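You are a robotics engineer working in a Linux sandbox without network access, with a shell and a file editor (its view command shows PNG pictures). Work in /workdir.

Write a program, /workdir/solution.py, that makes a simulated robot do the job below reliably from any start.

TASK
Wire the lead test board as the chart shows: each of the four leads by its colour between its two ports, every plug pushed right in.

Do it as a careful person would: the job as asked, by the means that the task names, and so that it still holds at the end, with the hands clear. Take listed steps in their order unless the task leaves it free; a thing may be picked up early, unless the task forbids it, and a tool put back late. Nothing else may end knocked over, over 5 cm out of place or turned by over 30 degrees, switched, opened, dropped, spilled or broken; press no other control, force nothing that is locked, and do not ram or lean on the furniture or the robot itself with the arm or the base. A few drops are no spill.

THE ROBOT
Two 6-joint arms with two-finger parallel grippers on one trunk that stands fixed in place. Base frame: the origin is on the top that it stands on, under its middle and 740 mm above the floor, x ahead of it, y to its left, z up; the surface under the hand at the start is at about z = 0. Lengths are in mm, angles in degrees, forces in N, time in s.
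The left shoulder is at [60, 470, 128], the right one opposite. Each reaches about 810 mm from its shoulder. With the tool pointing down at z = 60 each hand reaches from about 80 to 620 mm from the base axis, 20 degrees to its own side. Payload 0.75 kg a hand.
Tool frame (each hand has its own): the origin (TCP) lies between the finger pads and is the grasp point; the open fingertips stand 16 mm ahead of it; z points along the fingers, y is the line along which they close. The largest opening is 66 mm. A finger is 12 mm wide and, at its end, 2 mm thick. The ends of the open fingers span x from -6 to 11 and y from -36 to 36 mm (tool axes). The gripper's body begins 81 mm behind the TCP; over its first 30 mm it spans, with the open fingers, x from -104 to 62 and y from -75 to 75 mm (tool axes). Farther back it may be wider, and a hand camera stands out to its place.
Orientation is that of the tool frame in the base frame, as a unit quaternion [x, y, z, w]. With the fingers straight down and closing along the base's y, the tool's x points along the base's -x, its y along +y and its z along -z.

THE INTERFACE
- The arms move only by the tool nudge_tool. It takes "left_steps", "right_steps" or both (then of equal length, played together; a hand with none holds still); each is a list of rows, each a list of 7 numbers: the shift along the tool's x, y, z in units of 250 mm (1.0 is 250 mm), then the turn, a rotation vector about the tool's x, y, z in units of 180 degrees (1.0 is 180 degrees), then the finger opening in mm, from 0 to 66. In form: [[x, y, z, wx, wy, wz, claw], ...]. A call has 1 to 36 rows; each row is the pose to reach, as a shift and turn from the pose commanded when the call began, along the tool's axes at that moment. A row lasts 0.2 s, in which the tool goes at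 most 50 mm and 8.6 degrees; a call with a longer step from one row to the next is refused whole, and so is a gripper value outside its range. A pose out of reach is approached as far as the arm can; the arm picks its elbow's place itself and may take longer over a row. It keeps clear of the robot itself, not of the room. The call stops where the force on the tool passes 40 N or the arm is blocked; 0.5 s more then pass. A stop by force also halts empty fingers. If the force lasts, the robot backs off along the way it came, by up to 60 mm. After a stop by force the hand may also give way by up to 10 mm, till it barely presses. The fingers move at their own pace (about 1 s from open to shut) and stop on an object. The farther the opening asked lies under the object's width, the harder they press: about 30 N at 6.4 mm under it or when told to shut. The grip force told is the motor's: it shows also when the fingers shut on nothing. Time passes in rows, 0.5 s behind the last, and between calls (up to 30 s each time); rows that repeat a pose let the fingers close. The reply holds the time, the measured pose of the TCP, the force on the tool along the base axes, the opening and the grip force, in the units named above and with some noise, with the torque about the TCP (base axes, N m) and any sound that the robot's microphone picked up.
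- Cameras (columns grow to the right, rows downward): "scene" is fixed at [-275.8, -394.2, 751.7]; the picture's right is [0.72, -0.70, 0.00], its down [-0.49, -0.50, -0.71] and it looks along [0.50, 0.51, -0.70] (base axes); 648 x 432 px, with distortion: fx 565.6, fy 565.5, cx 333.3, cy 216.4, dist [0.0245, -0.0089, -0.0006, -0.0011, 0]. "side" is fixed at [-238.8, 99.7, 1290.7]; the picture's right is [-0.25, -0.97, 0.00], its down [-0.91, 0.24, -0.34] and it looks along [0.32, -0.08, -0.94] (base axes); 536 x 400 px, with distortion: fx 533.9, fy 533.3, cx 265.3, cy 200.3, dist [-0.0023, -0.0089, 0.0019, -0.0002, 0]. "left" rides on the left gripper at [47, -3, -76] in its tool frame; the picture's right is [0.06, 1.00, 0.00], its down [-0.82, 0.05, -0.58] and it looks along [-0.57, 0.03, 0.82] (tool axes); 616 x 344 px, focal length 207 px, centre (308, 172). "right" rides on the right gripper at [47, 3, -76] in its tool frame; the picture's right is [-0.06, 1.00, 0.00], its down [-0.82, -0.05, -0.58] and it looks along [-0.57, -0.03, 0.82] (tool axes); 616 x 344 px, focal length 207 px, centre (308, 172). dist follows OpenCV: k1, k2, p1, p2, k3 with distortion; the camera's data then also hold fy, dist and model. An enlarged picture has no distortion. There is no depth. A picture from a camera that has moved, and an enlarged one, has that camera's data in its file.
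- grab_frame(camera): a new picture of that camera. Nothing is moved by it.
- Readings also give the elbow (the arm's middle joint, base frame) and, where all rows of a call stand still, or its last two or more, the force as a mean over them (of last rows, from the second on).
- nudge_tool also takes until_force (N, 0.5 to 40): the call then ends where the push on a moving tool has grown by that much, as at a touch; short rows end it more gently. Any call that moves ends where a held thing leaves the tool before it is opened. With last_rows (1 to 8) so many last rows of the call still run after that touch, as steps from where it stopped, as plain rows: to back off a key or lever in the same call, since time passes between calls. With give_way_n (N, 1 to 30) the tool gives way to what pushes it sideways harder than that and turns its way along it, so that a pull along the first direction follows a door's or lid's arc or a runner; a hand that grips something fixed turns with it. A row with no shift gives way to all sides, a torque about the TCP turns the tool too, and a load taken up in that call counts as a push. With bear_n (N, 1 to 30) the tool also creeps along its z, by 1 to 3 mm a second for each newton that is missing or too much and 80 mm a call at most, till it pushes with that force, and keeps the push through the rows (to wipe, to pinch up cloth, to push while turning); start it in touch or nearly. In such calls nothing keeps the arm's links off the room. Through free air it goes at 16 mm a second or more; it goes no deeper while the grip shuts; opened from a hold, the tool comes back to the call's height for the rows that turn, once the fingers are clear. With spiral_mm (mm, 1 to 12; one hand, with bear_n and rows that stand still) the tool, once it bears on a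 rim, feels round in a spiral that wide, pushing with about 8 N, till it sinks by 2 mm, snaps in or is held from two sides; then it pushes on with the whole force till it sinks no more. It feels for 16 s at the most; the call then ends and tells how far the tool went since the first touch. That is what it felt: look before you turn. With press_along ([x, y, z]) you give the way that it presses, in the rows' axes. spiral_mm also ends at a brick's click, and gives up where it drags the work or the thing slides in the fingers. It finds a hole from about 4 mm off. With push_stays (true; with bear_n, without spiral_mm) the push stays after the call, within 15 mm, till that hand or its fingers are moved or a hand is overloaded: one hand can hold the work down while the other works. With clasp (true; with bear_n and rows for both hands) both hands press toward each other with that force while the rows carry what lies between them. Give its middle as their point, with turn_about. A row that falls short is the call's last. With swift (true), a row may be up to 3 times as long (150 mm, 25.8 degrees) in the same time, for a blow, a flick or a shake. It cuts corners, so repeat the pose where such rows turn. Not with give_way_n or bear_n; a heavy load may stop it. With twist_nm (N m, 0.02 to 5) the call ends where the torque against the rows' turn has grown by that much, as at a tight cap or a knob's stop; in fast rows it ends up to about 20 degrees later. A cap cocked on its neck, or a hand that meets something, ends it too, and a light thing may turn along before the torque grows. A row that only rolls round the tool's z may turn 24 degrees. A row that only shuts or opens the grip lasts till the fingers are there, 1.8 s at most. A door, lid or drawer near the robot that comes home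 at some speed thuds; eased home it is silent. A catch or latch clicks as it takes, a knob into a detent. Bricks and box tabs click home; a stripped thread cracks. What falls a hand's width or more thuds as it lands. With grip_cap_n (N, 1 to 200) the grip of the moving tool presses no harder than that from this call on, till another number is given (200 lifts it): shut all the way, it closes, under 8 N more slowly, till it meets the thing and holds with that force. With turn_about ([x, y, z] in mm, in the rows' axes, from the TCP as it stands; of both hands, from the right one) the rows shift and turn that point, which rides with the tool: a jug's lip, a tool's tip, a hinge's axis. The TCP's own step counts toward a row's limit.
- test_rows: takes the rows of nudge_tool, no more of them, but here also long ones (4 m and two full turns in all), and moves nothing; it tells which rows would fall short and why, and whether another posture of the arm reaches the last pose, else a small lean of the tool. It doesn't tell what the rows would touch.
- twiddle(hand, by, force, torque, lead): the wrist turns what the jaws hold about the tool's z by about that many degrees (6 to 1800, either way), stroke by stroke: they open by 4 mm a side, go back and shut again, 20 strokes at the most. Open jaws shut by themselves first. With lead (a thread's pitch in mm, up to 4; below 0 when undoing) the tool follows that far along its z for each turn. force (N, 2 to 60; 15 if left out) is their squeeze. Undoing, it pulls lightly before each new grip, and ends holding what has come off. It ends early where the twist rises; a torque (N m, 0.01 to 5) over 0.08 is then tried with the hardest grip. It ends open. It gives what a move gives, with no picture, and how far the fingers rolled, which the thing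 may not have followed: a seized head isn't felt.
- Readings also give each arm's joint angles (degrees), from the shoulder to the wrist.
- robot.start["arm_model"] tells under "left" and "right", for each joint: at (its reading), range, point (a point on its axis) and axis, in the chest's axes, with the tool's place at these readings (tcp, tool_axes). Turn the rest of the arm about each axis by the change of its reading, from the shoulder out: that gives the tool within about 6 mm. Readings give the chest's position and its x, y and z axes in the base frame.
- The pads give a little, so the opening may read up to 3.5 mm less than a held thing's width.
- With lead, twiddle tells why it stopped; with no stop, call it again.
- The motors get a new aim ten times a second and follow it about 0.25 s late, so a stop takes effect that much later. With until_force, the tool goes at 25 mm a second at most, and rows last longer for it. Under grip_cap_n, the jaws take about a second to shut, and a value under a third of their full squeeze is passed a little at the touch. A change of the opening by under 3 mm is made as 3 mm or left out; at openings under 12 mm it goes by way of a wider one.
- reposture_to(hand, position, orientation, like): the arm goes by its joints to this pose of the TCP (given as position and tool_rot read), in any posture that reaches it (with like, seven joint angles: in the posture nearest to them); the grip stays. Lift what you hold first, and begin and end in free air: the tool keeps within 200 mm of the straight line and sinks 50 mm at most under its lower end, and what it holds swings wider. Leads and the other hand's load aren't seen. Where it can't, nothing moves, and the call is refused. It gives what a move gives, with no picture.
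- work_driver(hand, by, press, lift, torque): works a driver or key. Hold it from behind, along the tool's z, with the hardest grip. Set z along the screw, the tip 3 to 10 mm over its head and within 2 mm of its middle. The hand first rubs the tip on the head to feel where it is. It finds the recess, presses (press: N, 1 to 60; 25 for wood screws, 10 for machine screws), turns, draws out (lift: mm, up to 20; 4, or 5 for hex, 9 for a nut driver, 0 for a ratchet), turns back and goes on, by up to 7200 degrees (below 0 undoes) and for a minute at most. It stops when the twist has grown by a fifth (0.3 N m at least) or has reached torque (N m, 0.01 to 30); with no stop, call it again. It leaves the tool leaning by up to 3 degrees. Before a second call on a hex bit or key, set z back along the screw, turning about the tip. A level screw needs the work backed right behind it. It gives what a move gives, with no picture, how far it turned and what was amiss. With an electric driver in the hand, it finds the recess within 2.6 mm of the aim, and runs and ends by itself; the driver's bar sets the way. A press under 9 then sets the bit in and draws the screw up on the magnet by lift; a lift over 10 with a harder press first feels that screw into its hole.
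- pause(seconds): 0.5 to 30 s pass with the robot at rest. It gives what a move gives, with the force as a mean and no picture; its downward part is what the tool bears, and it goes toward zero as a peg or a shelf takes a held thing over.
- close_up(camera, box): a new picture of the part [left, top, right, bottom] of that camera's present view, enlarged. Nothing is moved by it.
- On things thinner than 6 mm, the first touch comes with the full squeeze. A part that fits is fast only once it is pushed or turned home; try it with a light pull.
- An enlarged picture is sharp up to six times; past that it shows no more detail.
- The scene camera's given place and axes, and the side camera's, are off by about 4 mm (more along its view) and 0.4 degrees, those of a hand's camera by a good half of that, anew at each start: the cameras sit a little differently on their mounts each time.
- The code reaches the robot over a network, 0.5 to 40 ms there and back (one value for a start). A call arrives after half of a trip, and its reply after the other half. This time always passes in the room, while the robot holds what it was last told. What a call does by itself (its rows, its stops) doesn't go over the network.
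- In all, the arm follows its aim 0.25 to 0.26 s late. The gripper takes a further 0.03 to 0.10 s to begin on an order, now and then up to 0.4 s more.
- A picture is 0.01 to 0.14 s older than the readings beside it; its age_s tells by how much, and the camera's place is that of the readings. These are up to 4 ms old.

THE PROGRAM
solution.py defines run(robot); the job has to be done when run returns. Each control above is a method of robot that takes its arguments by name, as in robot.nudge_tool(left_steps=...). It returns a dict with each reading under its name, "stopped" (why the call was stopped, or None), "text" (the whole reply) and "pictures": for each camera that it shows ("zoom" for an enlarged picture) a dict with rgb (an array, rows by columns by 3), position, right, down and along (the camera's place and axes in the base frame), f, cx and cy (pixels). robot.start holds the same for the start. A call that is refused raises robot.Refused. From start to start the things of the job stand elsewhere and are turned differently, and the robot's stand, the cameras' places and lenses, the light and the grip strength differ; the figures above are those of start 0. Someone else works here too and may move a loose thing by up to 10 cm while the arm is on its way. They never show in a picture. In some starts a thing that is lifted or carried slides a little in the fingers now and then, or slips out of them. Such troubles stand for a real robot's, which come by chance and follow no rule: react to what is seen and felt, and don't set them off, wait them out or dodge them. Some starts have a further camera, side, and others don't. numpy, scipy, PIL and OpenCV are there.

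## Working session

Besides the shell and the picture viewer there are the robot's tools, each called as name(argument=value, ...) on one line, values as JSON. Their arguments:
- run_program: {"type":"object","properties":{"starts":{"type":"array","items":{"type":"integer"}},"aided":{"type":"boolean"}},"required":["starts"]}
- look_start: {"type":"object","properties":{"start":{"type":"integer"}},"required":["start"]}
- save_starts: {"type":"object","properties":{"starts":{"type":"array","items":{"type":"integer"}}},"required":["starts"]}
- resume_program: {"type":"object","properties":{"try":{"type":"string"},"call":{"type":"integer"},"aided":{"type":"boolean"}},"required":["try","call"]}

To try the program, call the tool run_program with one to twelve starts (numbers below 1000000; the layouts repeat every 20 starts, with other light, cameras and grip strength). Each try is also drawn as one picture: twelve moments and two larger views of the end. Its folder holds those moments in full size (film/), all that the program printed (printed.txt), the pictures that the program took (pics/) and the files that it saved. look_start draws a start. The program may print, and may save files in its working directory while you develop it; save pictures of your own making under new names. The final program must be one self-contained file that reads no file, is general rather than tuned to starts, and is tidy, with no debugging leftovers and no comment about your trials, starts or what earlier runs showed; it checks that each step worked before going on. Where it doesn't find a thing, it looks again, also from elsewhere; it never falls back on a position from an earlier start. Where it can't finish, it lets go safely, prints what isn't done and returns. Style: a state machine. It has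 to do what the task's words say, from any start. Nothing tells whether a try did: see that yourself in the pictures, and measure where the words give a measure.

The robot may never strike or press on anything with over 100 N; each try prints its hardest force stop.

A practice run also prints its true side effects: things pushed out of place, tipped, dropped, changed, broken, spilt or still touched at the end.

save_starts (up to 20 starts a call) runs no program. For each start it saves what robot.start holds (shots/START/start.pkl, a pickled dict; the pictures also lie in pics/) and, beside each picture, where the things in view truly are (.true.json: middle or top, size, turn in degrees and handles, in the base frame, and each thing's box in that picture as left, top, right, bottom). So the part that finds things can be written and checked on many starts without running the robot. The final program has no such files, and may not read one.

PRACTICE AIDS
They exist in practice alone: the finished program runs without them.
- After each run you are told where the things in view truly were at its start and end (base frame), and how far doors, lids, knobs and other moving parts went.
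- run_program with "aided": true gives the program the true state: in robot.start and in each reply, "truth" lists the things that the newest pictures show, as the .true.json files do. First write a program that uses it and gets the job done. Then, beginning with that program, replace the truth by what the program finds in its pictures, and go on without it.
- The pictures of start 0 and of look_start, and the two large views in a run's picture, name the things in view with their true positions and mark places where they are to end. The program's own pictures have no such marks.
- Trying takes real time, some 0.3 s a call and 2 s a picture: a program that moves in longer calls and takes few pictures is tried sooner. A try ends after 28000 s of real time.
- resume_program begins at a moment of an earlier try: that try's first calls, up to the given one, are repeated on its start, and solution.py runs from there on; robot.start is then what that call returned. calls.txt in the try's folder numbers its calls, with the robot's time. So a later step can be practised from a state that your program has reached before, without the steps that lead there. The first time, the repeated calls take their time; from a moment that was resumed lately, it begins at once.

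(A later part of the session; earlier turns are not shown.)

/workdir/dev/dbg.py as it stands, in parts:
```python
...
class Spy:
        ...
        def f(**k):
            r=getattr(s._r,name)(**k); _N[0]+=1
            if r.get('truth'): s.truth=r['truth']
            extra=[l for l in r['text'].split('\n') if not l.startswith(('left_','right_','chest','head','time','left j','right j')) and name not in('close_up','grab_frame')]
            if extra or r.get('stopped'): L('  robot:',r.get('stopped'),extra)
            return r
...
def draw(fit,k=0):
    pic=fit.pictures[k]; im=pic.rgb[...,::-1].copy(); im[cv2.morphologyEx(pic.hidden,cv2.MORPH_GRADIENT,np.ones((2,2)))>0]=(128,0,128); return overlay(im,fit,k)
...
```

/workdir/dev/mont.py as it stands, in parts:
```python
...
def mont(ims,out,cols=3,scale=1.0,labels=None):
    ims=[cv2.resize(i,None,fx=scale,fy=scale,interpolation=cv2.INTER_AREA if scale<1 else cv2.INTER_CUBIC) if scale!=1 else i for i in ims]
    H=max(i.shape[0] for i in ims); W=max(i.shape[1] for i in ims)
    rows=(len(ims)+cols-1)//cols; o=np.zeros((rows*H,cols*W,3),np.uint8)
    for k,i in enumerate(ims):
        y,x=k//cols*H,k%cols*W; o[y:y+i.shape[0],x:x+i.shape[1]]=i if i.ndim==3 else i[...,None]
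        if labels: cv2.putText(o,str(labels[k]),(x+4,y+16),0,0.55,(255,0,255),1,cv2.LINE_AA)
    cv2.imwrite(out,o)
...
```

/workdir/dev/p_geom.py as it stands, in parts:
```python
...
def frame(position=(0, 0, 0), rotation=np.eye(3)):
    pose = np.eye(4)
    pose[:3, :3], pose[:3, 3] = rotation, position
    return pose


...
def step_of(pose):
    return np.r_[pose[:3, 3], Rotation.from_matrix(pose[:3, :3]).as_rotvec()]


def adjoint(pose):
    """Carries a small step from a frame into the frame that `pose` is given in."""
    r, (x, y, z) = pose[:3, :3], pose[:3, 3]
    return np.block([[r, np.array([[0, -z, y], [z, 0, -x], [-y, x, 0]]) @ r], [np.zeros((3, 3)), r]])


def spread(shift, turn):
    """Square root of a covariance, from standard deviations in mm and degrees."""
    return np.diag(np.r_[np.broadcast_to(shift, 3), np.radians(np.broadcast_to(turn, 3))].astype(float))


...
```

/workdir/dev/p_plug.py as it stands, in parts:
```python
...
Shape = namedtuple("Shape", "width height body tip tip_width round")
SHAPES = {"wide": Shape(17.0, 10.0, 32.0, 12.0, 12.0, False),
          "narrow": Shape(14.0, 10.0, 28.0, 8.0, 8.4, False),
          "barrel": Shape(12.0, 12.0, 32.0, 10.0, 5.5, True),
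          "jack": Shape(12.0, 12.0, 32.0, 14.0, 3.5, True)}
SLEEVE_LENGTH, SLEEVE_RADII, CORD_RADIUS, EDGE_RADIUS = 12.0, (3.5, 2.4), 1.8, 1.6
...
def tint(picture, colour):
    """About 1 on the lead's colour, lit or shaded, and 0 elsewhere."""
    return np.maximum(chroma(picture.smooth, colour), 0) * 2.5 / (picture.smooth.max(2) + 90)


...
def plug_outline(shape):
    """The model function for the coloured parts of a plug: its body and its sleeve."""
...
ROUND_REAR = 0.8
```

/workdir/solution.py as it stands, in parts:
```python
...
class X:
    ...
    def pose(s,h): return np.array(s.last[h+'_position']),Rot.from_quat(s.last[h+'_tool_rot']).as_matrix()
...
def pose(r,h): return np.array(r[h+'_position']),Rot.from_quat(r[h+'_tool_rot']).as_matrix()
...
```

```bash
cd /workdir/dev; cat p_board.py p_plug.py
```

```text
# ---------------------------------------------------------------- the test board
# Board frame: origin under the board's middle, x toward the devices, y to the left, z up.

BOARD_HALF, BOARD_TOP = (155.0, 370.0), 8.0
FACE_X, PORT_Z, PORT_PITCH = 70.0, 40.0, 54.0

Device = namedtuple("Device", "name y width top depth ports")
Port = namedtuple("Port", "name shape y")
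DEVICES = (Device("METER", 245, 99, 93, 69, (("IN", "narrow"), ("OUT", "wide"))),
           Device("POWER PACK", 90, 138.6, 102.7, 74, (("OUT A", "wide"), ("OUT B", "wide"))),
           Device("PHONE DOCK", -80, 120, 77.6, 74, (("POWER", "barrel"), ("AUDIO", "jack"))),
           Device("SPEAKER", -245, 129, 138.2, 74, (("POWER", "narrow"), ("AUX", "jack"))))
PORTS = [Port(f"{device.name} {name}", shape, device.y + side * PORT_PITCH / 2)
         for device in DEVICES for side, (name, shape) in zip((1, -1), device.ports)]
OPENINGS = {"wide": (13.1, 5.4), "narrow": (9.6, 3.6), "barrel": (6.2,), "jack": (4.3,)}
HOUSINGS = [(np.array([FACE_X, d.y - d.width / 2, BOARD_TOP]), np.array([FACE_X + d.depth, d.y + d.width / 2, d.top]))
            for d in DEVICES]
DOCK_REST = ((115, -120, 70), (140, -40, 118))


def panel_outline(y, z, size, corner, gap, kind, slack):
    """A rectangle (width, height) or a circle (diameter,) on the devices' front plane."""
    if len(size) == 1:
        count = max(4, round(math.pi * size[0] / gap))
        angle = (np.arange(count) + 0.5) * 2 * np.pi / count
        out = np.c_[0 * angle, np.cos(angle), np.sin(angle)]
        return [(np.array([FACE_X, y, z]) + out * size[0] / 2, np.cross([1, 0, 0], out), out, kind, slack)]
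    parts = []
    for along, out, length, distance in (([0, 1, 0], [0, 0, 1], *size), ([0, 0, 1], [0, 1, 0], *size[::-1])):
        half = np.multiply(along, length / 2 - corner)
        for way in (np.array(out), -np.array(out)):
            middle = np.array([FACE_X, y, z]) + way * distance / 2
            count = max(1, round((length - 2 * corner) / gap))
            parts.append((line_points(middle - half, middle + half, count), along, way, kind, slack))
    return parts


def board_outline(eye, picture):
    """The board's rim, the housings, and what is printed on their fronts."""
    parts = []
    for index, (device, (low, high)) in enumerate(zip(DEVICES, HOUSINGS)):
        pixel = np.linalg.norm(eye - [FACE_X, device.y, PORT_Z]) / picture.focal[0]
        parts += box_outline(low, high, 3.7, eye, max(3.0, 7 * pixel), STEP, 0.5)
        if eye[0] > FACE_X - 10:
            continue
        gap = max(0.9, 3.5 * pixel)
        for port in PORTS[2 * index:2 * index + 2]:
            if device.name != "PHONE DOCK":
                parts += panel_outline(port.y, PORT_Z, (22.7, 14.8), 3, 1.3 * gap, BRIGHT, 0.12)
            elif pixel < 0.45:
                parts += panel_outline(port.y, PORT_Z, (22.3, 14.0), 3, 1.3 * gap, LINE, 0.08)
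            parts += panel_outline(port.y, PORT_Z, OPENINGS[port.shape], 0.7, gap, DARK, 0.08)
        if device.name == "METER":
            parts += panel_outline(device.y, 77.1, (72.5, 20.4), 3, 2.5 * gap, BRIGHT, 0.15)
        if device.name == "POWER PACK":
            for lamp in range(4):
                parts += panel_outline(device.y + 16 * (lamp - 1.5), 83.5, (5.3,), 0, 2 * gap, BRIGHT, 0.15)
    x, y = BOARD_HALF
    for way in (1, -1):
        parts.append((line_points((way * x, -y, BOARD_TOP), (way * x, y, BOARD_TOP), 70), [0, 1, 0], [way, 0, 0], STEP, 0.6))
        parts.append((line_points((-x, way * y, BOARD_TOP), (x, way * y, BOARD_TOP), 30), [1, 0, 0], [0, way, 0], STEP, 0.6))
    outline = Outline(parts)
    hidden = sight_meets_box(outline.point, eye, *DOCK_REST, upto=1)
    for low, high in HOUSINGS:
        hidden |= sight_meets_box(outline.point, eye, low + 1.7, high - 1.7, upto=1)
    return outline.keep(~hidden)


def find_board(picture):
    """Searches the table in front of the robot; gives the board's pose in the base frame and the fit."""
    fits = []
    for x in range(230, 430, 60):
        for y in range(-180, 181, 60):
            pose = inv(picture.pose) @ frame((x, y, 0))
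            fits.append(Fit([picture], board_outline, pose, adjoint(pose) @ spread((24, 24, 4), (0.3, 0.3, 3))))
    fits.sort(key=lambda fit: -fit.matched)
    fits = [Fit([picture], board_outline, fit.pose, adjoint(fit.pose) @ spread(6, (0.4, 0.4, 1.5))) for fit in fits[:4]]
    best = max(fits, key=lambda fit: fit.matched)
    pose = picture.pose @ best.pose
    return frame((*pose[:2, 3], 0), rot(2, heading(pose))), best


# ---------------------------------------------------------------- plugs
# Plug frame: origin where the metal tip leaves the body, x along the tip, z up when it lies flat.

Shape = namedtuple("Shape", "width height body tip tip_width round")
SHAPES = {"wide": Shape(17.0, 10.0, 32.0, 12.0, 12.0, False),
          "narrow": Shape(14.0, 10.0, 28.0, 8.0, 8.4, False),
          "barrel": Shape(12.0, 12.0, 32.0, 10.0, 5.5, True),
          "jack": Shape(12.0, 12.0, 32.0, 14.0, 3.5, True)}
SLEEVE_LENGTH, SLEEVE_RADII, CORD_RADIUS, EDGE_RADIUS = 12.0, (3.5, 2.4), 1.8, 1.6
COLOURS = ("red", "yellow", "blue", "green")


def chroma(rgb, colour):
    """How far each pixel leans toward one lead colour, in grey levels."""
    r, g, b = (rgb[..., i].astype(np.float32) for i in range(3))
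    return {"red": lambda: r - np.maximum(g, b) - np.maximum(g - b, b - g),
            "yellow": lambda: np.minimum(r, 1.25 * g) - b - np.maximum(g - r, 0),
            "blue": lambda: b - np.maximum(r, g) - 0.5 * np.maximum(r - g, 0),
            "green": lambda: g - np.maximum(r, b) - 0.5 * np.maximum(b - r - 30, 0)}[colour]()


def tint(picture, colour):
    """About 1 on the lead's colour, lit or shaded, and 0 elsewhere."""
    return np.maximum(chroma(picture.smooth, colour), 0) * 2.5 / (picture.smooth.max(2) + 90)


def cone_outline(rear, front, radii, eye, gap, slack, rims=(False, False)):
    """The silhouette of a cone along x; `rims` asks for the arcs at its rear and front."""
    bearing, distance = math.atan2(eye[2], eye[1]), math.hypot(eye[1], eye[2])
    slope = (radii[1] - radii[0]) / (front - rear)
    graze = math.acos(np.clip((radii[0] + slope * (eye[0] - rear)) / distance, -1, 1))
    parts = []
    for angle in (bearing + graze, bearing - graze):
        out = np.array([0, math.cos(angle), math.sin(angle)])
        start, end = np.array([rear, 0, 0]) + radii[0] * out, np.array([front, 0, 0]) + radii[1] * out
        parts.append((line_points(start, end, max(2, round((front - rear) / gap))), end - start, out, STEP, slack))
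    for wanted, x, radius, way in zip(rims, (rear, front), radii, (-1, 1)):
        if wanted:
            faces_eye = way * (eye[0] - x) > 0
            angle = bearing + faces_eye * np.pi + np.linspace(-1.15, 1.15, max(3, round(2.6 * radius / gap)))
            out = np.c_[0 * angle, np.cos(angle), np.sin(angle)]
            parts.append((np.array([x, 0, 0]) + radius * out, np.cross([1, 0, 0], out), out + [3 * way, 0, 0], STEP, slack))
    return parts


def plug_outline(shape):
    """The model function for the coloured parts of a plug: its body and its sleeve."""
    low = np.array([-shape.body, -shape.width / 2, -shape.height / 2])
    high = np.array([0, shape.width / 2, shape.height / 2])

    def model(eye, picture):
        gap = max(0.6, 3.5 * np.linalg.norm(eye) / picture.focal[0])
        if shape.round:
            radius = shape.width / 2 - 0.1
            body = Outline(cone_outline(ROUND_REAR - shape.body, 0, (radius, radius), eye, gap, 0.1, (True, True)))
        else:
            body = Outline(box_outline(low, high, EDGE_RADIUS, eye, gap, STEP, 0.1))
        sleeve = Outline(cone_outline(-shape.body - SLEEVE_LENGTH, -shape.body, SLEEVE_RADII[::-1], eye, gap, 0.15))
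        body.keep(~sight_meets_box(body.point, eye, (-shape.body - 40, -3.5, -3.5), (-shape.body, 3.5, 3.5)))
        sleeve.keep(~sight_meets_box(sleeve.point, eye, low - 0.5, high + 0.5))
        return body.join(sleeve)
    return model


ROUND_REAR = 0.8
```

```bash
cd /workdir/dev; cat p_arm.py; cat dbg.py dl.py mont.py
```

```text
# ---------------------------------------------------------------- one arm with its camera
# Hand frame: the tool frame as the camera sees the fingers.

JOINT_AXES = (2, 1, 1, 0, 1, 0)
LAST_LINK_TO_TOOL = np.array([[0, 0, 1.0], [0, 1, 0], [-1, 0, 0]])
DOWN = np.diag([-1.0, 1, -1])
FINGER_END, FINGER_NEAR, FINGER_FAR = 16.0, 8.2, -1.8       # corners of a fingertip in the hand frame
FULL_OPENING = 66.0
POSE_NOISE = spread(0.25, 0.08) ** 2


def finger_corners(opening, side):
    """Up the far edge, the tip's far and near corner, its outer corner, up the outer edge, and the knuckle."""
    corners = np.array([[-14.4, 3.45, -20], [FINGER_FAR, 0, FINGER_END], [FINGER_NEAR, 0, FINGER_END],
                        [FINGER_NEAR, 1.7, FINGER_END], [12.4, 11.0, -5], [12.9, 12.2, -7.5]])
    return (corners + [0, opening / 2, 0]) * [1, side, 1]


def finger_outline(opening):
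    parts = []
    for side in (1, -1):
        far_up, far, near, outer, outer_up, _ = finger_corners(opening, side)
        parts += [(line_points(near, far, 10)[1:-1], far - near, [0, -side, 0], DARK, 0.05),
                  (line_points(far, far_up, 17)[1:], far_up - far, [0, -side, 0], DARK, 0.05),
                  (line_points(outer, outer_up, 17)[1:], outer_up - outer, [0.8, 0, 0.6], DARK, 0.05)]
    return Outline(parts)


def hand_rotation(yaw, tilt):
    """Fingers down, leaning by `tilt` toward the heading `yaw`; the camera looks the same way."""
    return rot(2, yaw) @ rot(1, -tilt) @ DOWN


class Arm:
    """Knows where its camera truly is on the board, and moves frames that ride with that camera.

    The readings are corrected by a model (joint offsets, their drift with posture, the camera's
    mount, the board's place) that is refitted to every picture of the board. The commands lead the
    aim by the sag and the friction band of each joint.
    """

    def __init__(self, rig, side, board):
        self.rig, self.side, self.board = rig, side, board
        start = rig.robot.start
        points = np.array(start["arm_model"][side]["point"])
        self.shoulder = points[1] + start["chest position"]
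        upper, fore, hand = np.linalg.norm(np.diff([*points[[1, 3, 5]], start["arm_model"][side]["tcp"]], axis=0), axis=1)
        self.links = (0, upper, fore, 0, 0, hand)
        tool = self.read_pose(start)
        self.mount = inv(tool) @ Picture(start["pictures"][side]).pose
        self.hand = inv(self.mount)                     # the hand in the camera's frame
        self.joints = self.solve(tool)
        self.home = self.solve(frame((board[0, 3] - 40, 100 if side == "left" else -100, 50), hand_rotation(0, 0.3)))
        self.slack = np.zeros(6)                        # where each command lies in its friction band, -1 to 1
        self.command = self.joints + self.lead(self.joints, self.slack)
        self.opening = self.width = start[f"{side}_gripper_width"]
        self.prior = np.r_[np.radians([2.0] * 6 + [0.35] * 36), np.diag(spread(2.2, 0.3)), np.diag(spread((7, 7, 2), (0.25, 0.25, 0.7)))]
        self.error, self.doubt, self.sightings = np.zeros(54), np.diag(self.prior ** 2), []

    # -- kinematics

    def read_pose(self, reply):
        return frame(reply[f"{self.side}_position"], Rotation.from_quat(reply[f"{self.side}_tool_rot"]).as_matrix())

    def chain(self, joints):
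        """The tool's pose and each joint's twist, in the base frame."""
        rotation, position, points, axes = np.eye(3), self.shoulder, [], []
        for angle, axis, length in zip(joints, JOINT_AXES, self.links):
            points.append(position)
            axes.append(rotation[:, axis])
            rotation = rotation @ rot(axis, angle)
            position = position + rotation[:, 0] * length
        return frame(position, rotation @ LAST_LINK_TO_TOOL), np.c_[np.cross(points, axes), axes].T

    def solve(self, tool):
        _, upper, fore, _, _, hand = self.links
        wrist = tool[:3, 3] - hand * tool[:3, 2] - self.shoulder
        elbow = math.acos(np.clip((wrist @ wrist - upper ** 2 - fore ** 2) / (2 * upper * fore), -1, 1))
        waist = math.atan2(wrist[1], wrist[0])
        shoulder = -math.atan2(wrist[2], math.hypot(*wrist[:2])) - math.atan2(fore * math.sin(elbow), upper + fore * math.cos(elbow))
        rest = (rot(2, waist) @ rot(1, shoulder + elbow)).T @ tool[:3, :3] @ LAST_LINK_TO_TOOL.T
        return np.array([waist, shoulder, elbow, math.atan2(rest[1, 0], -rest[2, 0]),
                         math.acos(np.clip(rest[0, 0], -1, 1)), math.atan2(rest[0, 1], rest[0, 2])])

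    @staticmethod
    def margin(joints):
        """Degrees to the nearest end of the joint ranges that the arm works well in."""
        _, shoulder, elbow, roll, bend, spin = np.degrees(joints)
        return min(-11 - shoulder, elbow - 16, 155 - elbow, 110 - abs(roll), bend - 18, 123 - bend, 168 - abs(spin))

    # -- where the camera truly is

    def offsets(self, joints):
        return self.error[:6] + self.error[6:42].reshape(6, 6) @ (joints - self.home)

    def camera(self, joints=None, with_gain=False):
        """The camera in the board frame; `with_gain` adds how the model's errors move it."""
        joints = self.joints if joints is None else joints
        tool, twists = self.chain(joints + self.offsets(joints))
        in_base = tool @ self.mount @ small(self.error[42:48])
        pose = inv(self.board @ small(self.error[48:])) @ in_base
        if not with_gain:
            return pose
        twists = adjoint(inv(in_base)) @ twists
        return pose, np.c_[twists, np.kron(twists, joints - self.home), np.eye(6), -adjoint(inv(pose))]

    def joints_for(self, pose, part):
        """The readings at which `part` (given in the camera's frame) has this pose on the board."""
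        in_base = self.board @ small(self.error[48:]) @ pose @ inv(part)
        true = self.solve(in_base @ inv(self.mount @ small(self.error[42:48])))
        return true - self.offsets(true - self.offsets(true))

    def where(self, part):
        return self.camera() @ part

    def camera_spread(self):
        gain = self.camera(with_gain=True)[1]
        return root(2 * gain @ self.doubt @ gain.T + 4 * POSE_NOISE)

    def learn(self, fit):
        """Refits the error model to all sightings of the board, this one included."""
        information = fit.information @ np.linalg.inv(np.eye(6) + POSE_NOISE @ fit.information)
        self.sightings.append([self.joints, fit.pose, information, 1.0])
        for _ in range(2):
            normal, pull = np.diag(self.prior ** -2), -self.error / self.prior ** 2
            for sighting in self.sightings:
                joints, seen, information, trust = sighting
                pose, gain = self.camera(joints, with_gain=True)
                miss = -step_of(seen @ pose)
                normal, pull = normal + trust * gain.T @ information @ gain, pull + trust * gain.T @ information @ miss
                if len(self.sightings) > 4:
                    sighting[3] = 1 / (1 + miss @ information @ miss / 25)
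            self.doubt = np.linalg.inv(normal)
            self.error = self.error + self.doubt @ pull

    # -- pictures

    def picture(self, around=None, zoom=1.0, mask_fingers=True):
        """A picture of the hand's camera; with `zoom`, enlarged round a point given in the camera's frame."""
        if zoom == 1:
            data = self.rig.robot.grab_frame(camera=self.side)["pictures"][self.side]
        else:
            lens = self.rig.robot.start["pictures"][self.side]
            size = np.array(lens["rgb"].shape[1::-1])
            half = size / zoom / 2
            middle = np.clip(around[:2] / max(around[2], 1) * lens["f"] + [lens["cx"], lens["cy"]], half, size - half)
            data = self.rig.robot.close_up(camera=self.side, box=np.r_[middle - half, middle + half].tolist())["pictures"]["zoom"]
        picture = Picture(data)
        if mask_fingers:
            self.mask_fingers(picture)
        return picture

    def mask_fingers(self, picture):
        for side in (1, -1):
            far_up, far, near, outer, _, knuckle = finger_corners(self.width, side)
            root_end, aside = far + 2.1 * (far_up - far), np.array([0, 150 * side, 0])
            pixels = picture.project(apply(self.hand, [root_end, far, near, outer, knuckle, knuckle + aside, root_end + aside]))
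            cv2.fillPoly(picture.hidden, [np.rint(pixels).astype(np.int32)], 255)

    def see_board(self, pictures, least=25):
        """Fits the board to the pictures and learns from it; None if the board isn't made out."""
        fit = Fit(pictures, board_outline, inv(self.camera()), self.camera_spread())
        if fit.matched < least or fit.support < 0.5 or fit.surprise > 6:
            return None
        self.learn(fit)
        return fit

    def see_fingers(self):
        """Measures where the open fingers stand in the camera's frame."""
        picture = self.picture(apply(self.hand, [3, 0, 8]), 3.0, mask_fingers=False)
        fit = Fit([picture], lambda *_: finger_outline(self.width), self.hand, adjoint(self.hand) @ spread(2.5, 0.05))
        if fit.support < 0.75:
            return False
        self.hand = fit.pose
        return True

    # -- motion

    def lead(self, joints, slack):
        """How far the command must lie ahead of each joint, for gravity and for friction."""
        tool, twists = self.chain(joints)
        lever = -(twists[2] + np.cross(twists[3:].T, tool[:3, 3])[:, 2]) / 500
        fore = self.links[2] * math.cos(joints[1] + joints[2]) / 500
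        shoulder, elbow = (lever[1] + fore + self.links[1] * math.cos(joints[1]) / 500) / 2, (lever[2] + fore) / 2
        sag = [0, 0.17 - 1.57 * shoulder, 0.4 - 1.36 * elbow, -1.08 * lever[3], 0.08 - 0.92 * lever[4], 0]
        band = [0.16, 0.3 + 0.83 * shoulder, 0.42, 0.13, 0.19, 0.17]
        return np.radians(sag + slack * np.array(band))

    def note(self, reply, command=None, touching=False):
        """Takes in a reading. In free air the command is reckoned anew from where the joints stand."""
        joints, command = self.solve(self.read_pose(reply)), self.command if command is None else command
        band = self.lead(joints, 1) - self.lead(joints, 0)
        moved, slack = joints - self.joints, (command - joints - self.lead(joints, 0)) / band
        slid = (np.abs(moved) > np.radians(0.12)) & (moved * slack > 0) & (np.abs(command - self.command) > 1e-6)
        self.slack = np.where(slid, np.sign(moved), np.clip(slack, -1, 1))
        self.joints, self.width = joints, reply[f"{self.side}_gripper_width"]
        self.command = command if touching else joints + self.lead(joints, self.slack)

    def course(self, goals, part, pace):
        """Joint readings along straight lines through the goals; headings turn the way that the wrist allows."""
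        here, path = self.where(part), [self.joints]
        base = self.board[:3, :3]
        for goal in goals:
            turns = []
            for pose in (here, goal):
                hand = base @ pose[:3, :3] @ part[:3, :3].T @ self.hand[:3, :3]
                outward = apply(self.board, pose[:3, 3]) - self.shoulder
                bearing = math.atan2(outward[1], outward[0])
                turns.append(bearing + wrap(math.atan2(-hand[0, 1], hand[1, 1]) - bearing))
            turn = turns[1] - turns[0]
            rest = step_of(frame(rotation=here[:3, :3].T @ rot(2, -turn) @ goal[:3, :3]))
            shift = goal[:3, 3] - here[:3, 3]
            count = math.ceil(max(np.linalg.norm(shift), 230 * (abs(turn) + np.linalg.norm(rest)), 0.01) / pace)
            for share in np.arange(1, count + 1) / count:
                rotation = rot(2, share * turn) @ here[:3, :3] @ small(share * rest)[:3, :3]
                path.append(self.joints_for(frame(here[:3, 3] + share * shift, rotation), part))
            here = goal

    def follow(self, path, opening=None, hold=1, touching=False, **options):
        """Runs along joint readings, of which the first is the present one."""
        commands, slack = [], self.slack
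        for index in range(1, len(path)):
            way = path[min(index + 1, len(path) - 1)] - path[max(index - 3, 0)]
            slack = np.where(np.abs(way) > np.radians(0.05), np.sign(way), slack)
            commands.append(path[index] + self.lead(path[index], slack))
        return self.send(commands + commands[-1:] * hold, opening, touching, **options)

    def send(self, commands, opening=None, touching=False, **options):
        """Sends joint commands as rows of tool steps; gives the reason if the robot stopped the move."""
        self.opening = self.opening if opening is None else opening
        steps, last = [], self.command
        for command in commands:
            step = step_of(inv(self.chain(last)[0]) @ self.chain(command)[0])
            count = math.ceil(max(np.linalg.norm(step[:3]) / 44, np.degrees(np.linalg.norm(step[3:])) / 7.8, 1e-3))
            steps += [last + (command - last) * share for share in np.arange(1, count + 1) / count]
            last = command
        for first in range(0, len(steps), 36):
            chunk, origin = steps[first:first + 36], inv(self.chain(self.command)[0])
            rows = [[*(step_of(origin @ self.chain(step)[0]) / ([250] * 3 + [np.pi] * 3)).tolist(), float(self.opening)]
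                    for step in chunk]
            reply = self.rig.robot.nudge_tool(**{f"{self.side}_steps": rows}, **options)
            self.rig.note(reply, self, chunk[-1], touching)
            if reply["stopped"]:
                self.slack = np.zeros(6)
                self.command = self.joints + self.lead(self.joints, self.slack)
                return reply["stopped"]
        return None

    def move(self, goals, part, pace=22.0, **options):
        return self.follow(self.course(goals, part, pace), **options)

    def settle(self, goal, part, within=0.5, tries=5):
        """Corrects the pose in small steps until `part` is at the goal; gives the distance left."""
        for attempt in range(tries + 1):
            miss = step_of(inv(goal) @ self.where(part))
            if attempt == tries or (np.linalg.norm(miss[:3]) < within and np.linalg.norm(miss[3:]) < np.radians(0.8)):
                return np.linalg.norm(miss[:3])
            self.move([goal], part, pace=4.0)

    def grip(self, opening, rows=3, **options):
        return self.send([self.command] * rows, opening, touching=True, **options)


class Rig:
    """The robot with its two arms."""

    def __init__(self, robot, board):
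        self.robot, self.reply = robot, robot.start
        self.arms = [Arm(self, side, board) for side in ("left", "right")]

    def note(self, reply, mover=None, command=None, touching=False):
        self.reply = reply
        for arm in self.arms:
            arm.note(reply, *((command, touching) if arm is mover else (None, True)))

    def rest(self, seconds=0.5):
        self.note(self.robot.pause(seconds=seconds))


import pickle as _pk, time as _tm
np.set_printoptions(precision=2, suppress=True, linewidth=200)
_LOG=open('log.txt','w'); _REC=[]; _N=[0]
def L(*a):
    print(f'[{_N[0]}]',*[(f'{x:.2f}' if isinstance(x,float) else x) for x in a],file=_LOG,flush=True)
def sd(T):
    s=step_of(T); return f'{s[:3]} {np.degrees(s[3:])}'
class Spy:
    def __init__(s,robot): s._r=robot; s.start=robot.start; s.Refused=robot.Refused; s.truth=robot.start.get('truth')
    def __getattr__(s,name):
        def f(**k):
            r=getattr(s._r,name)(**k); _N[0]+=1
            if r.get('truth'): s.truth=r['truth']
            extra=[l for l in r['text'].split('\n') if not l.startswith(('left_','right_','chest','head','time','left j','right j')) and name not in('close_up','grab_frame')]
            if extra or r.get('stopped'): L('  robot:',r.get('stopped'),extra)
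            return r
        return f
def draw(fit,k=0):
    pic=fit.pictures[k]; im=pic.rgb[...,::-1].copy(); im[cv2.morphologyEx(pic.hidden,cv2.MORPH_GRADIENT,np.ones((2,2)))>0]=(128,0,128); return overlay(im,fit,k)
def overlay(im,fit,k=0):
    n=0; pic=fit.pictures[k]
    for s in getattr(fit,'sets',[]):
        for q,g in zip(pic.project(apply(fit.pose,s.outline.point)),fit.good[n:n+s.count]): cv2.circle(im,(int(np.clip(q[0],-99,9999)*16),int(np.clip(q[1],-99,9999)*16)),18,(255,255,0) if g else (255,0,255),-1,cv2.LINE_AA,4)
        n+=s.count
    return im
def show(name,im): cv2.imwrite(f'd{_N[0]:04d}_{name}.jpg',im,[1,90])
def keep(name,**k): _pk.dump(k,open(f'k{_N[0]:04d}_{name}.pkl','wb'))
def board_truth(things):
    b=[t for t in things if t['name']=='lead test board'][0]; return frame(b['centre'][:2]+[0],rot(2,np.radians(b['yaw']+90)))
import os,pickle,time,json
for f in('p_head','p_geom','p_fit','p_board','p_plug','p_arm','p_see','p_chart','p_task'):
    if os.path.exists(f'/workdir/dev/{f}.py'): exec(compile(open(f'/workdir/dev/{f}.py').read(),f,'exec'))
from mont import mont
np.set_printoptions(precision=2, suppress=True, linewidth=190)
def draw(fit,k=0,scale=1,pose=None):
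    pic=fit.pictures[k]; im=cv2.resize(pic.rgb[...,::-1],None,fx=scale,fy=scale,interpolation=cv2.INTER_CUBIC)
    im[cv2.resize(cv2.morphologyEx(pic.hidden,cv2.MORPH_GRADIENT,np.ones((2,2))),im.shape[1::-1])>0]=(255,0,255)
    n=0
    for s in fit.sets:
        px=(pic.project(apply(fit.pose,s.outline.point))+.5)*scale-.5
        for q,g in zip(px,fit.good[n:n+s.count]): cv2.circle(im,(int(np.clip(q[0],-99,9999)*16),int(np.clip(q[1],-99,9999)*16)),18,(255,255,0) if g else (255,0,255),-1,cv2.LINE_AA,4)
        n+=s.count
    return im
def board_truth(things):
    b=[t for t in things if t['name']=='lead test board'][0]; return frame(b['centre'][:2]+[0],rot(2,np.radians(b['yaw']+90)))
import sys,cv2,numpy as np,glob,os
def mont(ims,out,cols=3,scale=1.0,labels=None):
    ims=[cv2.resize(i,None,fx=scale,fy=scale,interpolation=cv2.INTER_AREA if scale<1 else cv2.INTER_CUBIC) if scale!=1 else i for i in ims]
    H=max(i.shape[0] for i in ims); W=max(i.shape[1] for i in ims)
    rows=(len(ims)+cols-1)//cols; o=np.zeros((rows*H,cols*W,3),np.uint8)
    for k,i in enumerate(ims):
        y,x=k//cols*H,k%cols*W; o[y:y+i.shape[0],x:x+i.shape[1]]=i if i.ndim==3 else i[...,None]
        if labels: cv2.putText(o,str(labels[k]),(x+4,y+16),0,0.55,(255,0,255),1,cv2.LINE_AA)
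    cv2.imwrite(out,o)
if __name__=='__main__':
    out,cols,scale,rot=sys.argv[1],int(sys.argv[2]),float(sys.argv[3]),int(sys.argv[4]); fs=sys.argv[5:]
    ims=[cv2.imread(f) for f in fs]
    if rot: ims=[i[::-1,::-1].copy() for i in ims]
    mont(ims,out,cols,scale,[os.path.basename(f)[:-4] for f in fs])
```

```bash
cd /workdir/dev; cat e5.py | head -80; cat plug1.py | head -60; ls ../runs; ls ../runs/006*; ls ../shots/0; python -c "
import json;d=json.load(open('/workdir/shots/0/pics/000_scene.true.json'));
for t in (d if isinstance(d,list) else d['things']): print(t)" | cut -c1-400
```

```text
def run(robot):
    x=Y(robot); h='left'
    P=np.array([280,150,160.]); R=ori(0,20)
    r=x.call('reposture_to',hand=h,position=P.tolist(),orientation=Rot.from_matrix(R).as_quat().tolist(),like=x.last[h+'_joint angles']); x.cmd[h]=(P,R)
    e=np.array([.824,.567,0])
    for k in range(40): x.to({h:(P+e*.15*(k+1),R)},n=1,tag='a')
    P=P+e*6
    for k in range(20): x.to({h:(P+e*.15*(k+1),R)},n=8,tag='b')
    P=P+e*3
    for k in range(20): x.to({h:(P+e*.15*(k+1)+[0,0,4*(k%2)],R)},n=1,hold=1,tag='c')
    P=P+e*3
    for k in range(20): x.to({h:(P+e*.15*(k+1)+[0,0,20*(k%2)],R)},n=1,hold=2,tag='d')
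    P=P+e*3
    for k in range(20): x.to({h:(P,R)},n=3,tag='e')
    for k in range(20): x.to({h:(P+e*.6*(k+1),R)},n=1,tag='f')
    x.save()
from dl import *
V,p=pickle.load(open('V2.pkl','rb')); W,_=pickle.load(open('V3.pkl','rb'))
st,log,rec=pickle.load(open('../runs/004_start19/log.pkl','rb'))
class R: start=st
rig=Rig(R,board_truth(st['truth'])); A=dict(zip(('left','right'),rig.arms))
class F: pass
for v,w in zip(V,W):
    if v['run']=='004_start19' and w['sup']>.65 and w['n']>60:
        a=A[v['h']]; a.joints=a.solve(a.read_pose(v['read'])); f=F(); f.pose=w['T']; f.information=w['info']; a.learn(f)
ims=[];lab=[]
for v in V:
    if v['run']=='004_start19' and v['tag'][0]=='plug':
        a=A[v['h']]; a.joints=a.solve(a.read_pose(v['read'])); C=a.camera(); pic=v['pics'][1]; _,xx,sg=v['tag']
        if sg<0 and xx in(-34,-130): continue
        z=14 if (xx,sg) in((-86,1),(10,-1)) else 13
        Y,X=np.meshgrid(sg*np.arange(110,35,-.125),np.arange(xx+14,xx-14,-.125)); uv=pic.project(apply(inv(C),np.stack([X,Y,0*X+z],-1))).astype(np.float32)
        im=cv2.remap(pic.rgb[...,::-1].copy(),uv[...,0],uv[...,1],cv2.INTER_CUBIC)
        for k in range(0,75,5): cv2.line(im,(k*8,210-10*(k%10==0)),(k*8,224),(0,0,0))
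        ims.append(im); lab.append(v['tag'][1:])
mont(ims,'../v/a.png',2,1,lab)
pickle.dump([(v['tag'],v['pics'][1],A[v['h']].camera(A[v['h']].solve(A[v['h']].read_pose(v['read'])))) for v in V if v['run']=='004_start19' and v['tag'][0]=='plug'],open('PL.pkl','wb'))
002_start4
003_start14
004_start19
005_start10
005_start13
005_start5
006_start16
calls.txt
film
film.png
log.pkl
pics
printed.txt
solution.py
pics
start.pkl
{'name': 'red lead', 'centre': [155.0, -214.0, 10.0], 'corners': [[126.0, -95.0, 13.0], [147.0, -321.0, 10.0], [178.0, -321.0, 10.0], [170.0, -88.0, 13.0]], 'top_z': 13.0, 'box': [386, 316, 535, 433]}
{'name': 'red wide plug', 'centre': [124.0, -73.0, 13.0], 'size': [17.0, 10.0, 49.0], 'yaw': 4.0, 'tilt': 90, 'foot_top_z': [8.0, 18.0], 'box': [360, 316, 387, 338]}
{'name': 'red narrow plug', 'centre': [168.0, -69.0, 13.0], 'size': [14.0, 10.0, 42.0], 'yaw': 3.0, 'tilt': 90, 'foot_top_z': [8.0, 18.0], 'box': [380, 302, 403, 319]}
{'name': 'yellow lead', 'centre': [129.0, 213.0, 10.0], 'corners': [[103.0, 316.0, 10.0], [114.0, 91.0, 13.0], [158.0, 93.0, 14.0], [136.0, 318.0, 10.0]], 'top_z': 14.0, 'box': [215, 200, 317, 272]}
{'name': 'yellow wide plug', 'centre': [116.0, 68.0, 13.0], 'size': [17.0, 10.0, 49.0], 'yaw': -176.0, 'tilt': 90, 'foot_top_z': [8.0, 18.0], 'box': [298, 270, 322, 289]}
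{'name': 'yellow barrel plug', 'centre': [160.0, 71.0, 14.0], 'size': [12.0, 12.0, 50.0], 'yaw': -176.0, 'tilt': 90, 'foot_top_z': [8.0, 20.0], 'box': [316, 256, 338, 272]}
{'name': 'blue lead', 'centre': [225.0, 218.0, 10.0], 'corners': [[206.0, 326.0, 10.0], [210.0, 96.0, 13.0], [254.0, 95.0, 13.0], [236.0, 328.0, 10.0]], 'top_z': 13.0, 'box': [255, 175, 355, 241]}
{'name': 'blue wide plug', 'centre': [212.0, 74.0, 13.0], 'size': [17.0, 10.0, 49.0], 'yaw': -176.0, 'tilt': 90, 'foot_top_z': [8.0, 18.0], 'box': [336, 240, 360, 257]}
{'name': 'blue narrow plug', 'centre': [256.0, 76.0, 13.0], 'size': [14.0, 10.0, 42.0], 'yaw': -177.0, 'tilt': 90, 'foot_top_z': [8.0, 18.0], 'box': [354, 228, 374, 242]}
{'name': 'green lead', 'centre': [251.0, -208.0, 10.0], 'corners': [[221.0, -87.0, 14.0], [244.0, -316.0, 10.0], [274.0, -318.0, 10.0], [265.0, -85.0, 14.0]], 'top_z': 14.0, 'box': [423, 282, 568, 385]}
{'name': 'green jack plug', 'centre': [220.0, -63.0, 14.0], 'size': [12.0, 12.0, 52.0], 'yaw': 4.0, 'tilt': 90, 'foot_top_z': [8.0, 20.0], 'box': [397, 281, 423, 300]}
{'name': 'green jack plug', 'centre': [264.0, -61.0, 14.0], 'size': [12.0, 12.0, 52.0], 'yaw': 4.0, 'tilt': 90, 'foot_top_z': [8.0, 20.0], 'box': [413, 266, 439, 284]}
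{'name': 'lead test board', 'centre': [250.0, 6.0, 69.0], 'size': [740.0, 310.0, 138.0], 'yaw': -86.0, 'tilt': 0, 'foot_top_z': [0.0, 138.0], 'box': [204, 118, 638, 441]}
{'name': 'wiring chart', 'centre': [544.0, 55.0, 133.0], 'size': [420.0, 193.0, 265.0], 'yaw': -91.0, 'tilt': 0, 'foot_top_z': [0.0, 265.0], 'box': [363, 7, 628, 247]}
{'name': 'blue polishing cloth', 'centre': [309.0, 524.0, 18.0], 'corners': [[236.0, 578.0, 3.0], [307.0, 422.0, 1.0], [400.0, 470.0, 9.0], [362.0, 604.0, 1.0]], 'top_z': 58.0, 'own_corners': [[249.0, 597.0, 9.0], [287.0, 515.0, 1.0], [296.0, 469.0, 4.0], [362.0, 604.0, 1.0]], 'lies_open': 0.26, 'box': [195, 95, 285, 143]}
```

View /workdir/start0/pics/000_side.png

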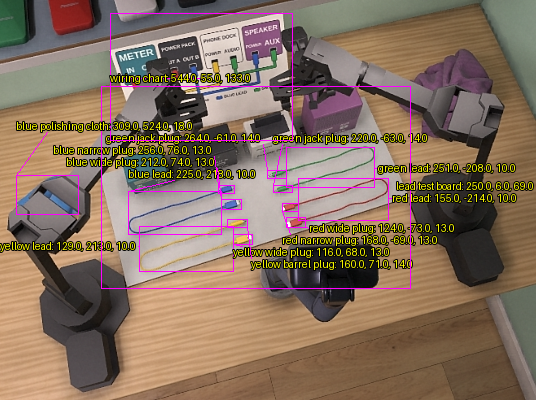

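```bash
cd /workdir/dev; python - <<'E'
s=open('p_plug.py').read()
s=s.replace('''Shape(17.0, 10.0, 32.0, 12.0, 12.0, False)''','Shape(17.0, 10.0, 30.0, 9.0, 12.0, False)').replace('Shape(14.0, 10.0, 28.0, 8.0, 8.4, False)','Shape(14.0, 10.0, 26.0, 6.0, 8.4, False)').replace('Shape(12.0, 12.0, 32.0, 10.0, 5.5, True)','Shape(12.0, 12.0, 30.0, 10.0, 5.5, True)').replace('Shape(12.0, 12.0, 32.0, 14.0, 3.5, True)','Shape(12.0, 12.0, 30.0, 12.0, 3.5, True)')
s=s.replace('SLEEVE_LENGTH, SLEEVE_RADII, CORD_RADIUS, EDGE_RADIUS = 12.0, (3.5, 2.4), 1.8, 1.6','SLEEVE_LENGTH, SLEEVE_RADII, CORD_RADIUS, EDGE_RADIUS, ROUND_REAR = 10.0, (3.4, 2.4), 1.8, 1.6, 0.8').replace('\n\nROUND_REAR = 0.8\n','')
open('p_plug.py','w').write(s)
E
cat > build.sh <<'E'
#!/bin/bash
# build.sh [experiment.py]
cd /workdir/dev
fs=""; for f in p_head p_geom p_fit p_board p_plug p_arm p_see p_chart p_task; do [ -f $f.py ] && fs="$fs $f.py"; done
if [ -n "$1" ]; then cat $fs dbg.py "$@" > ../solution.py; else cat $fs | sed -e :a -e '/^\n*$/{$d;N;ba' -e '}' > ../solution.py; fi
python -m py_compile ../solution.py && wc -l ../solution.py
E
chmod +x build.sh
cat > plug2.py <<'E'
from dl import *
PL=pickle.load(open('PL.pkl','rb'))
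names={(-130,-1):('red','wide'),(-86,-1):('red','narrow'),(-34,-1):('green','jack'),(10,-1):('green','jack'),(-130,1):('yellow','wide'),(-86,1):('yellow','barrel'),(-34,1):('blue','wide'),(10,1):('blue','narrow')}
ims=[]
for tag,pic,C in PL:
    _,xx,sg=tag; col,sh=names[xx,sg]; S=SHAPES[sh]
    P=frame((xx,sg*60,8+S.height/2),rot(2,-sg*np.pi/2)); G=inv(C)@P
    B=adjoint(G)@spread((4,4,.7),(1,1,4))
    t=time.time(); f=Fit([pic],plug_outline(S),G,B,[tint(pic,col)]); Q=C@f.pose
    print(tag,col,sh,Q[:3,3],np.degrees(step_of(inv(P)@Q)[3:]),f.matched,round(f.support,2),round(np.sqrt((f.residual**2*f.weight).sum()/f.weight.sum()),2),round(time.time()-t,2),pic.focal, np.linalg.norm(f.pose[:3,3]))
    ims.append(draw(f))
mont(ims,'../v/a.png',2,1)
E
python plug2.py
```

```text
('plug', 10, 1) blue narrow [ 9.55 54.65 11.84] [ 0.03 -0.11 -0.01] 100 1.0 0.31 0.06 [622. 622.] 159.95565429623153
('plug', 10, 1) blue narrow [11.13 54.83 12.09] [-1.3   0.13  0.2 ] 101 0.98 0.4 0.04 [622. 622.] 142.412086643228
('plug', -34, 1) blue wide [-34.42  54.7   11.99] [-0.1  -0.02  0.01] 116 1.0 0.3 0.04 [622. 622.] 159.23830453591867
('plug', -34, 1) blue wide [-33.46  55.07  12.09] [-1.   -0.05 -0.4 ] 120 0.99 0.33 0.03 [622. 622.] 144.06660168575814
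('plug', -86, 1) yellow barrel [-86.55  54.97  14.51] [-0.01 -0.04  0.17] 106 0.97 0.3 0.03 [622. 622.] 157.3857155834342
('plug', -86, 1) yellow barrel [-88.09  55.5   15.22] [-0.09  0.33  0.19] 131 0.96 0.38 0.04 [622.3 622.3] 140.00782450358471
('plug', -130, 1) yellow wide [-130.58   55.     12.81] [-0.07  0.45  0.27] 116 1.0 0.33 0.03 [622. 622.] 159.0874257338094
('plug', -130, 1) yellow wide [-130.21   55.34   12.34] [-0.61 -0.19 -0.25] 114 0.94 0.36 0.04 [622. 622.] 143.82356463422016
('plug', 10, -1) green jack [  9.77 -53.96  13.02] [-0.01  0.01 -0.01] 86 0.89 0.27 0.04 [622. 622.] 173.13042551839018
('plug', 10, -1) green jack [  9.83 -53.04  14.05] [ 0.   -0.14  0.39] 89 0.81 0.35 0.04 [622.3 622.3] 144.94655695922438
('plug', -34, -1) green jack [-34.2  -54.09  13.02] [-0.01  0.03 -0.04] 86 0.89 0.27 0.03 [622. 622.] 171.9715104269999
('plug', -34, -1) green jack [-34.16 -54.63  13.71] [-0.    0.03 -0.11] 84 0.77 0.32 0.04 [622. 622.] 146.43197162553417
('plug', -86, -1) red narrow [-86.55 -54.22  12.52] [0.06 0.07 0.03] 88 1.0 0.25 0.03 [622. 622.] 172.91758879018292
('plug', -86, -1) red narrow [-85.36 -54.33  12.07] [ 1.22 -0.38  0.18] 82 0.99 0.44 0.03 [622. 622.] 147.84706002504333
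('plug', -130, -1) red wide [-130.72  -54.08   12.44] [0.12 0.21 0.02] 104 1.0 0.25 0.04 [622. 622.] 173.01376034736566
('plug', -130, -1) red wide [-129.87  -54.25   12.4 ] [ 1.63 -0.35  0.38] 100 0.99 0.32 0.03 [622. 622.] 147.7507786621113
```

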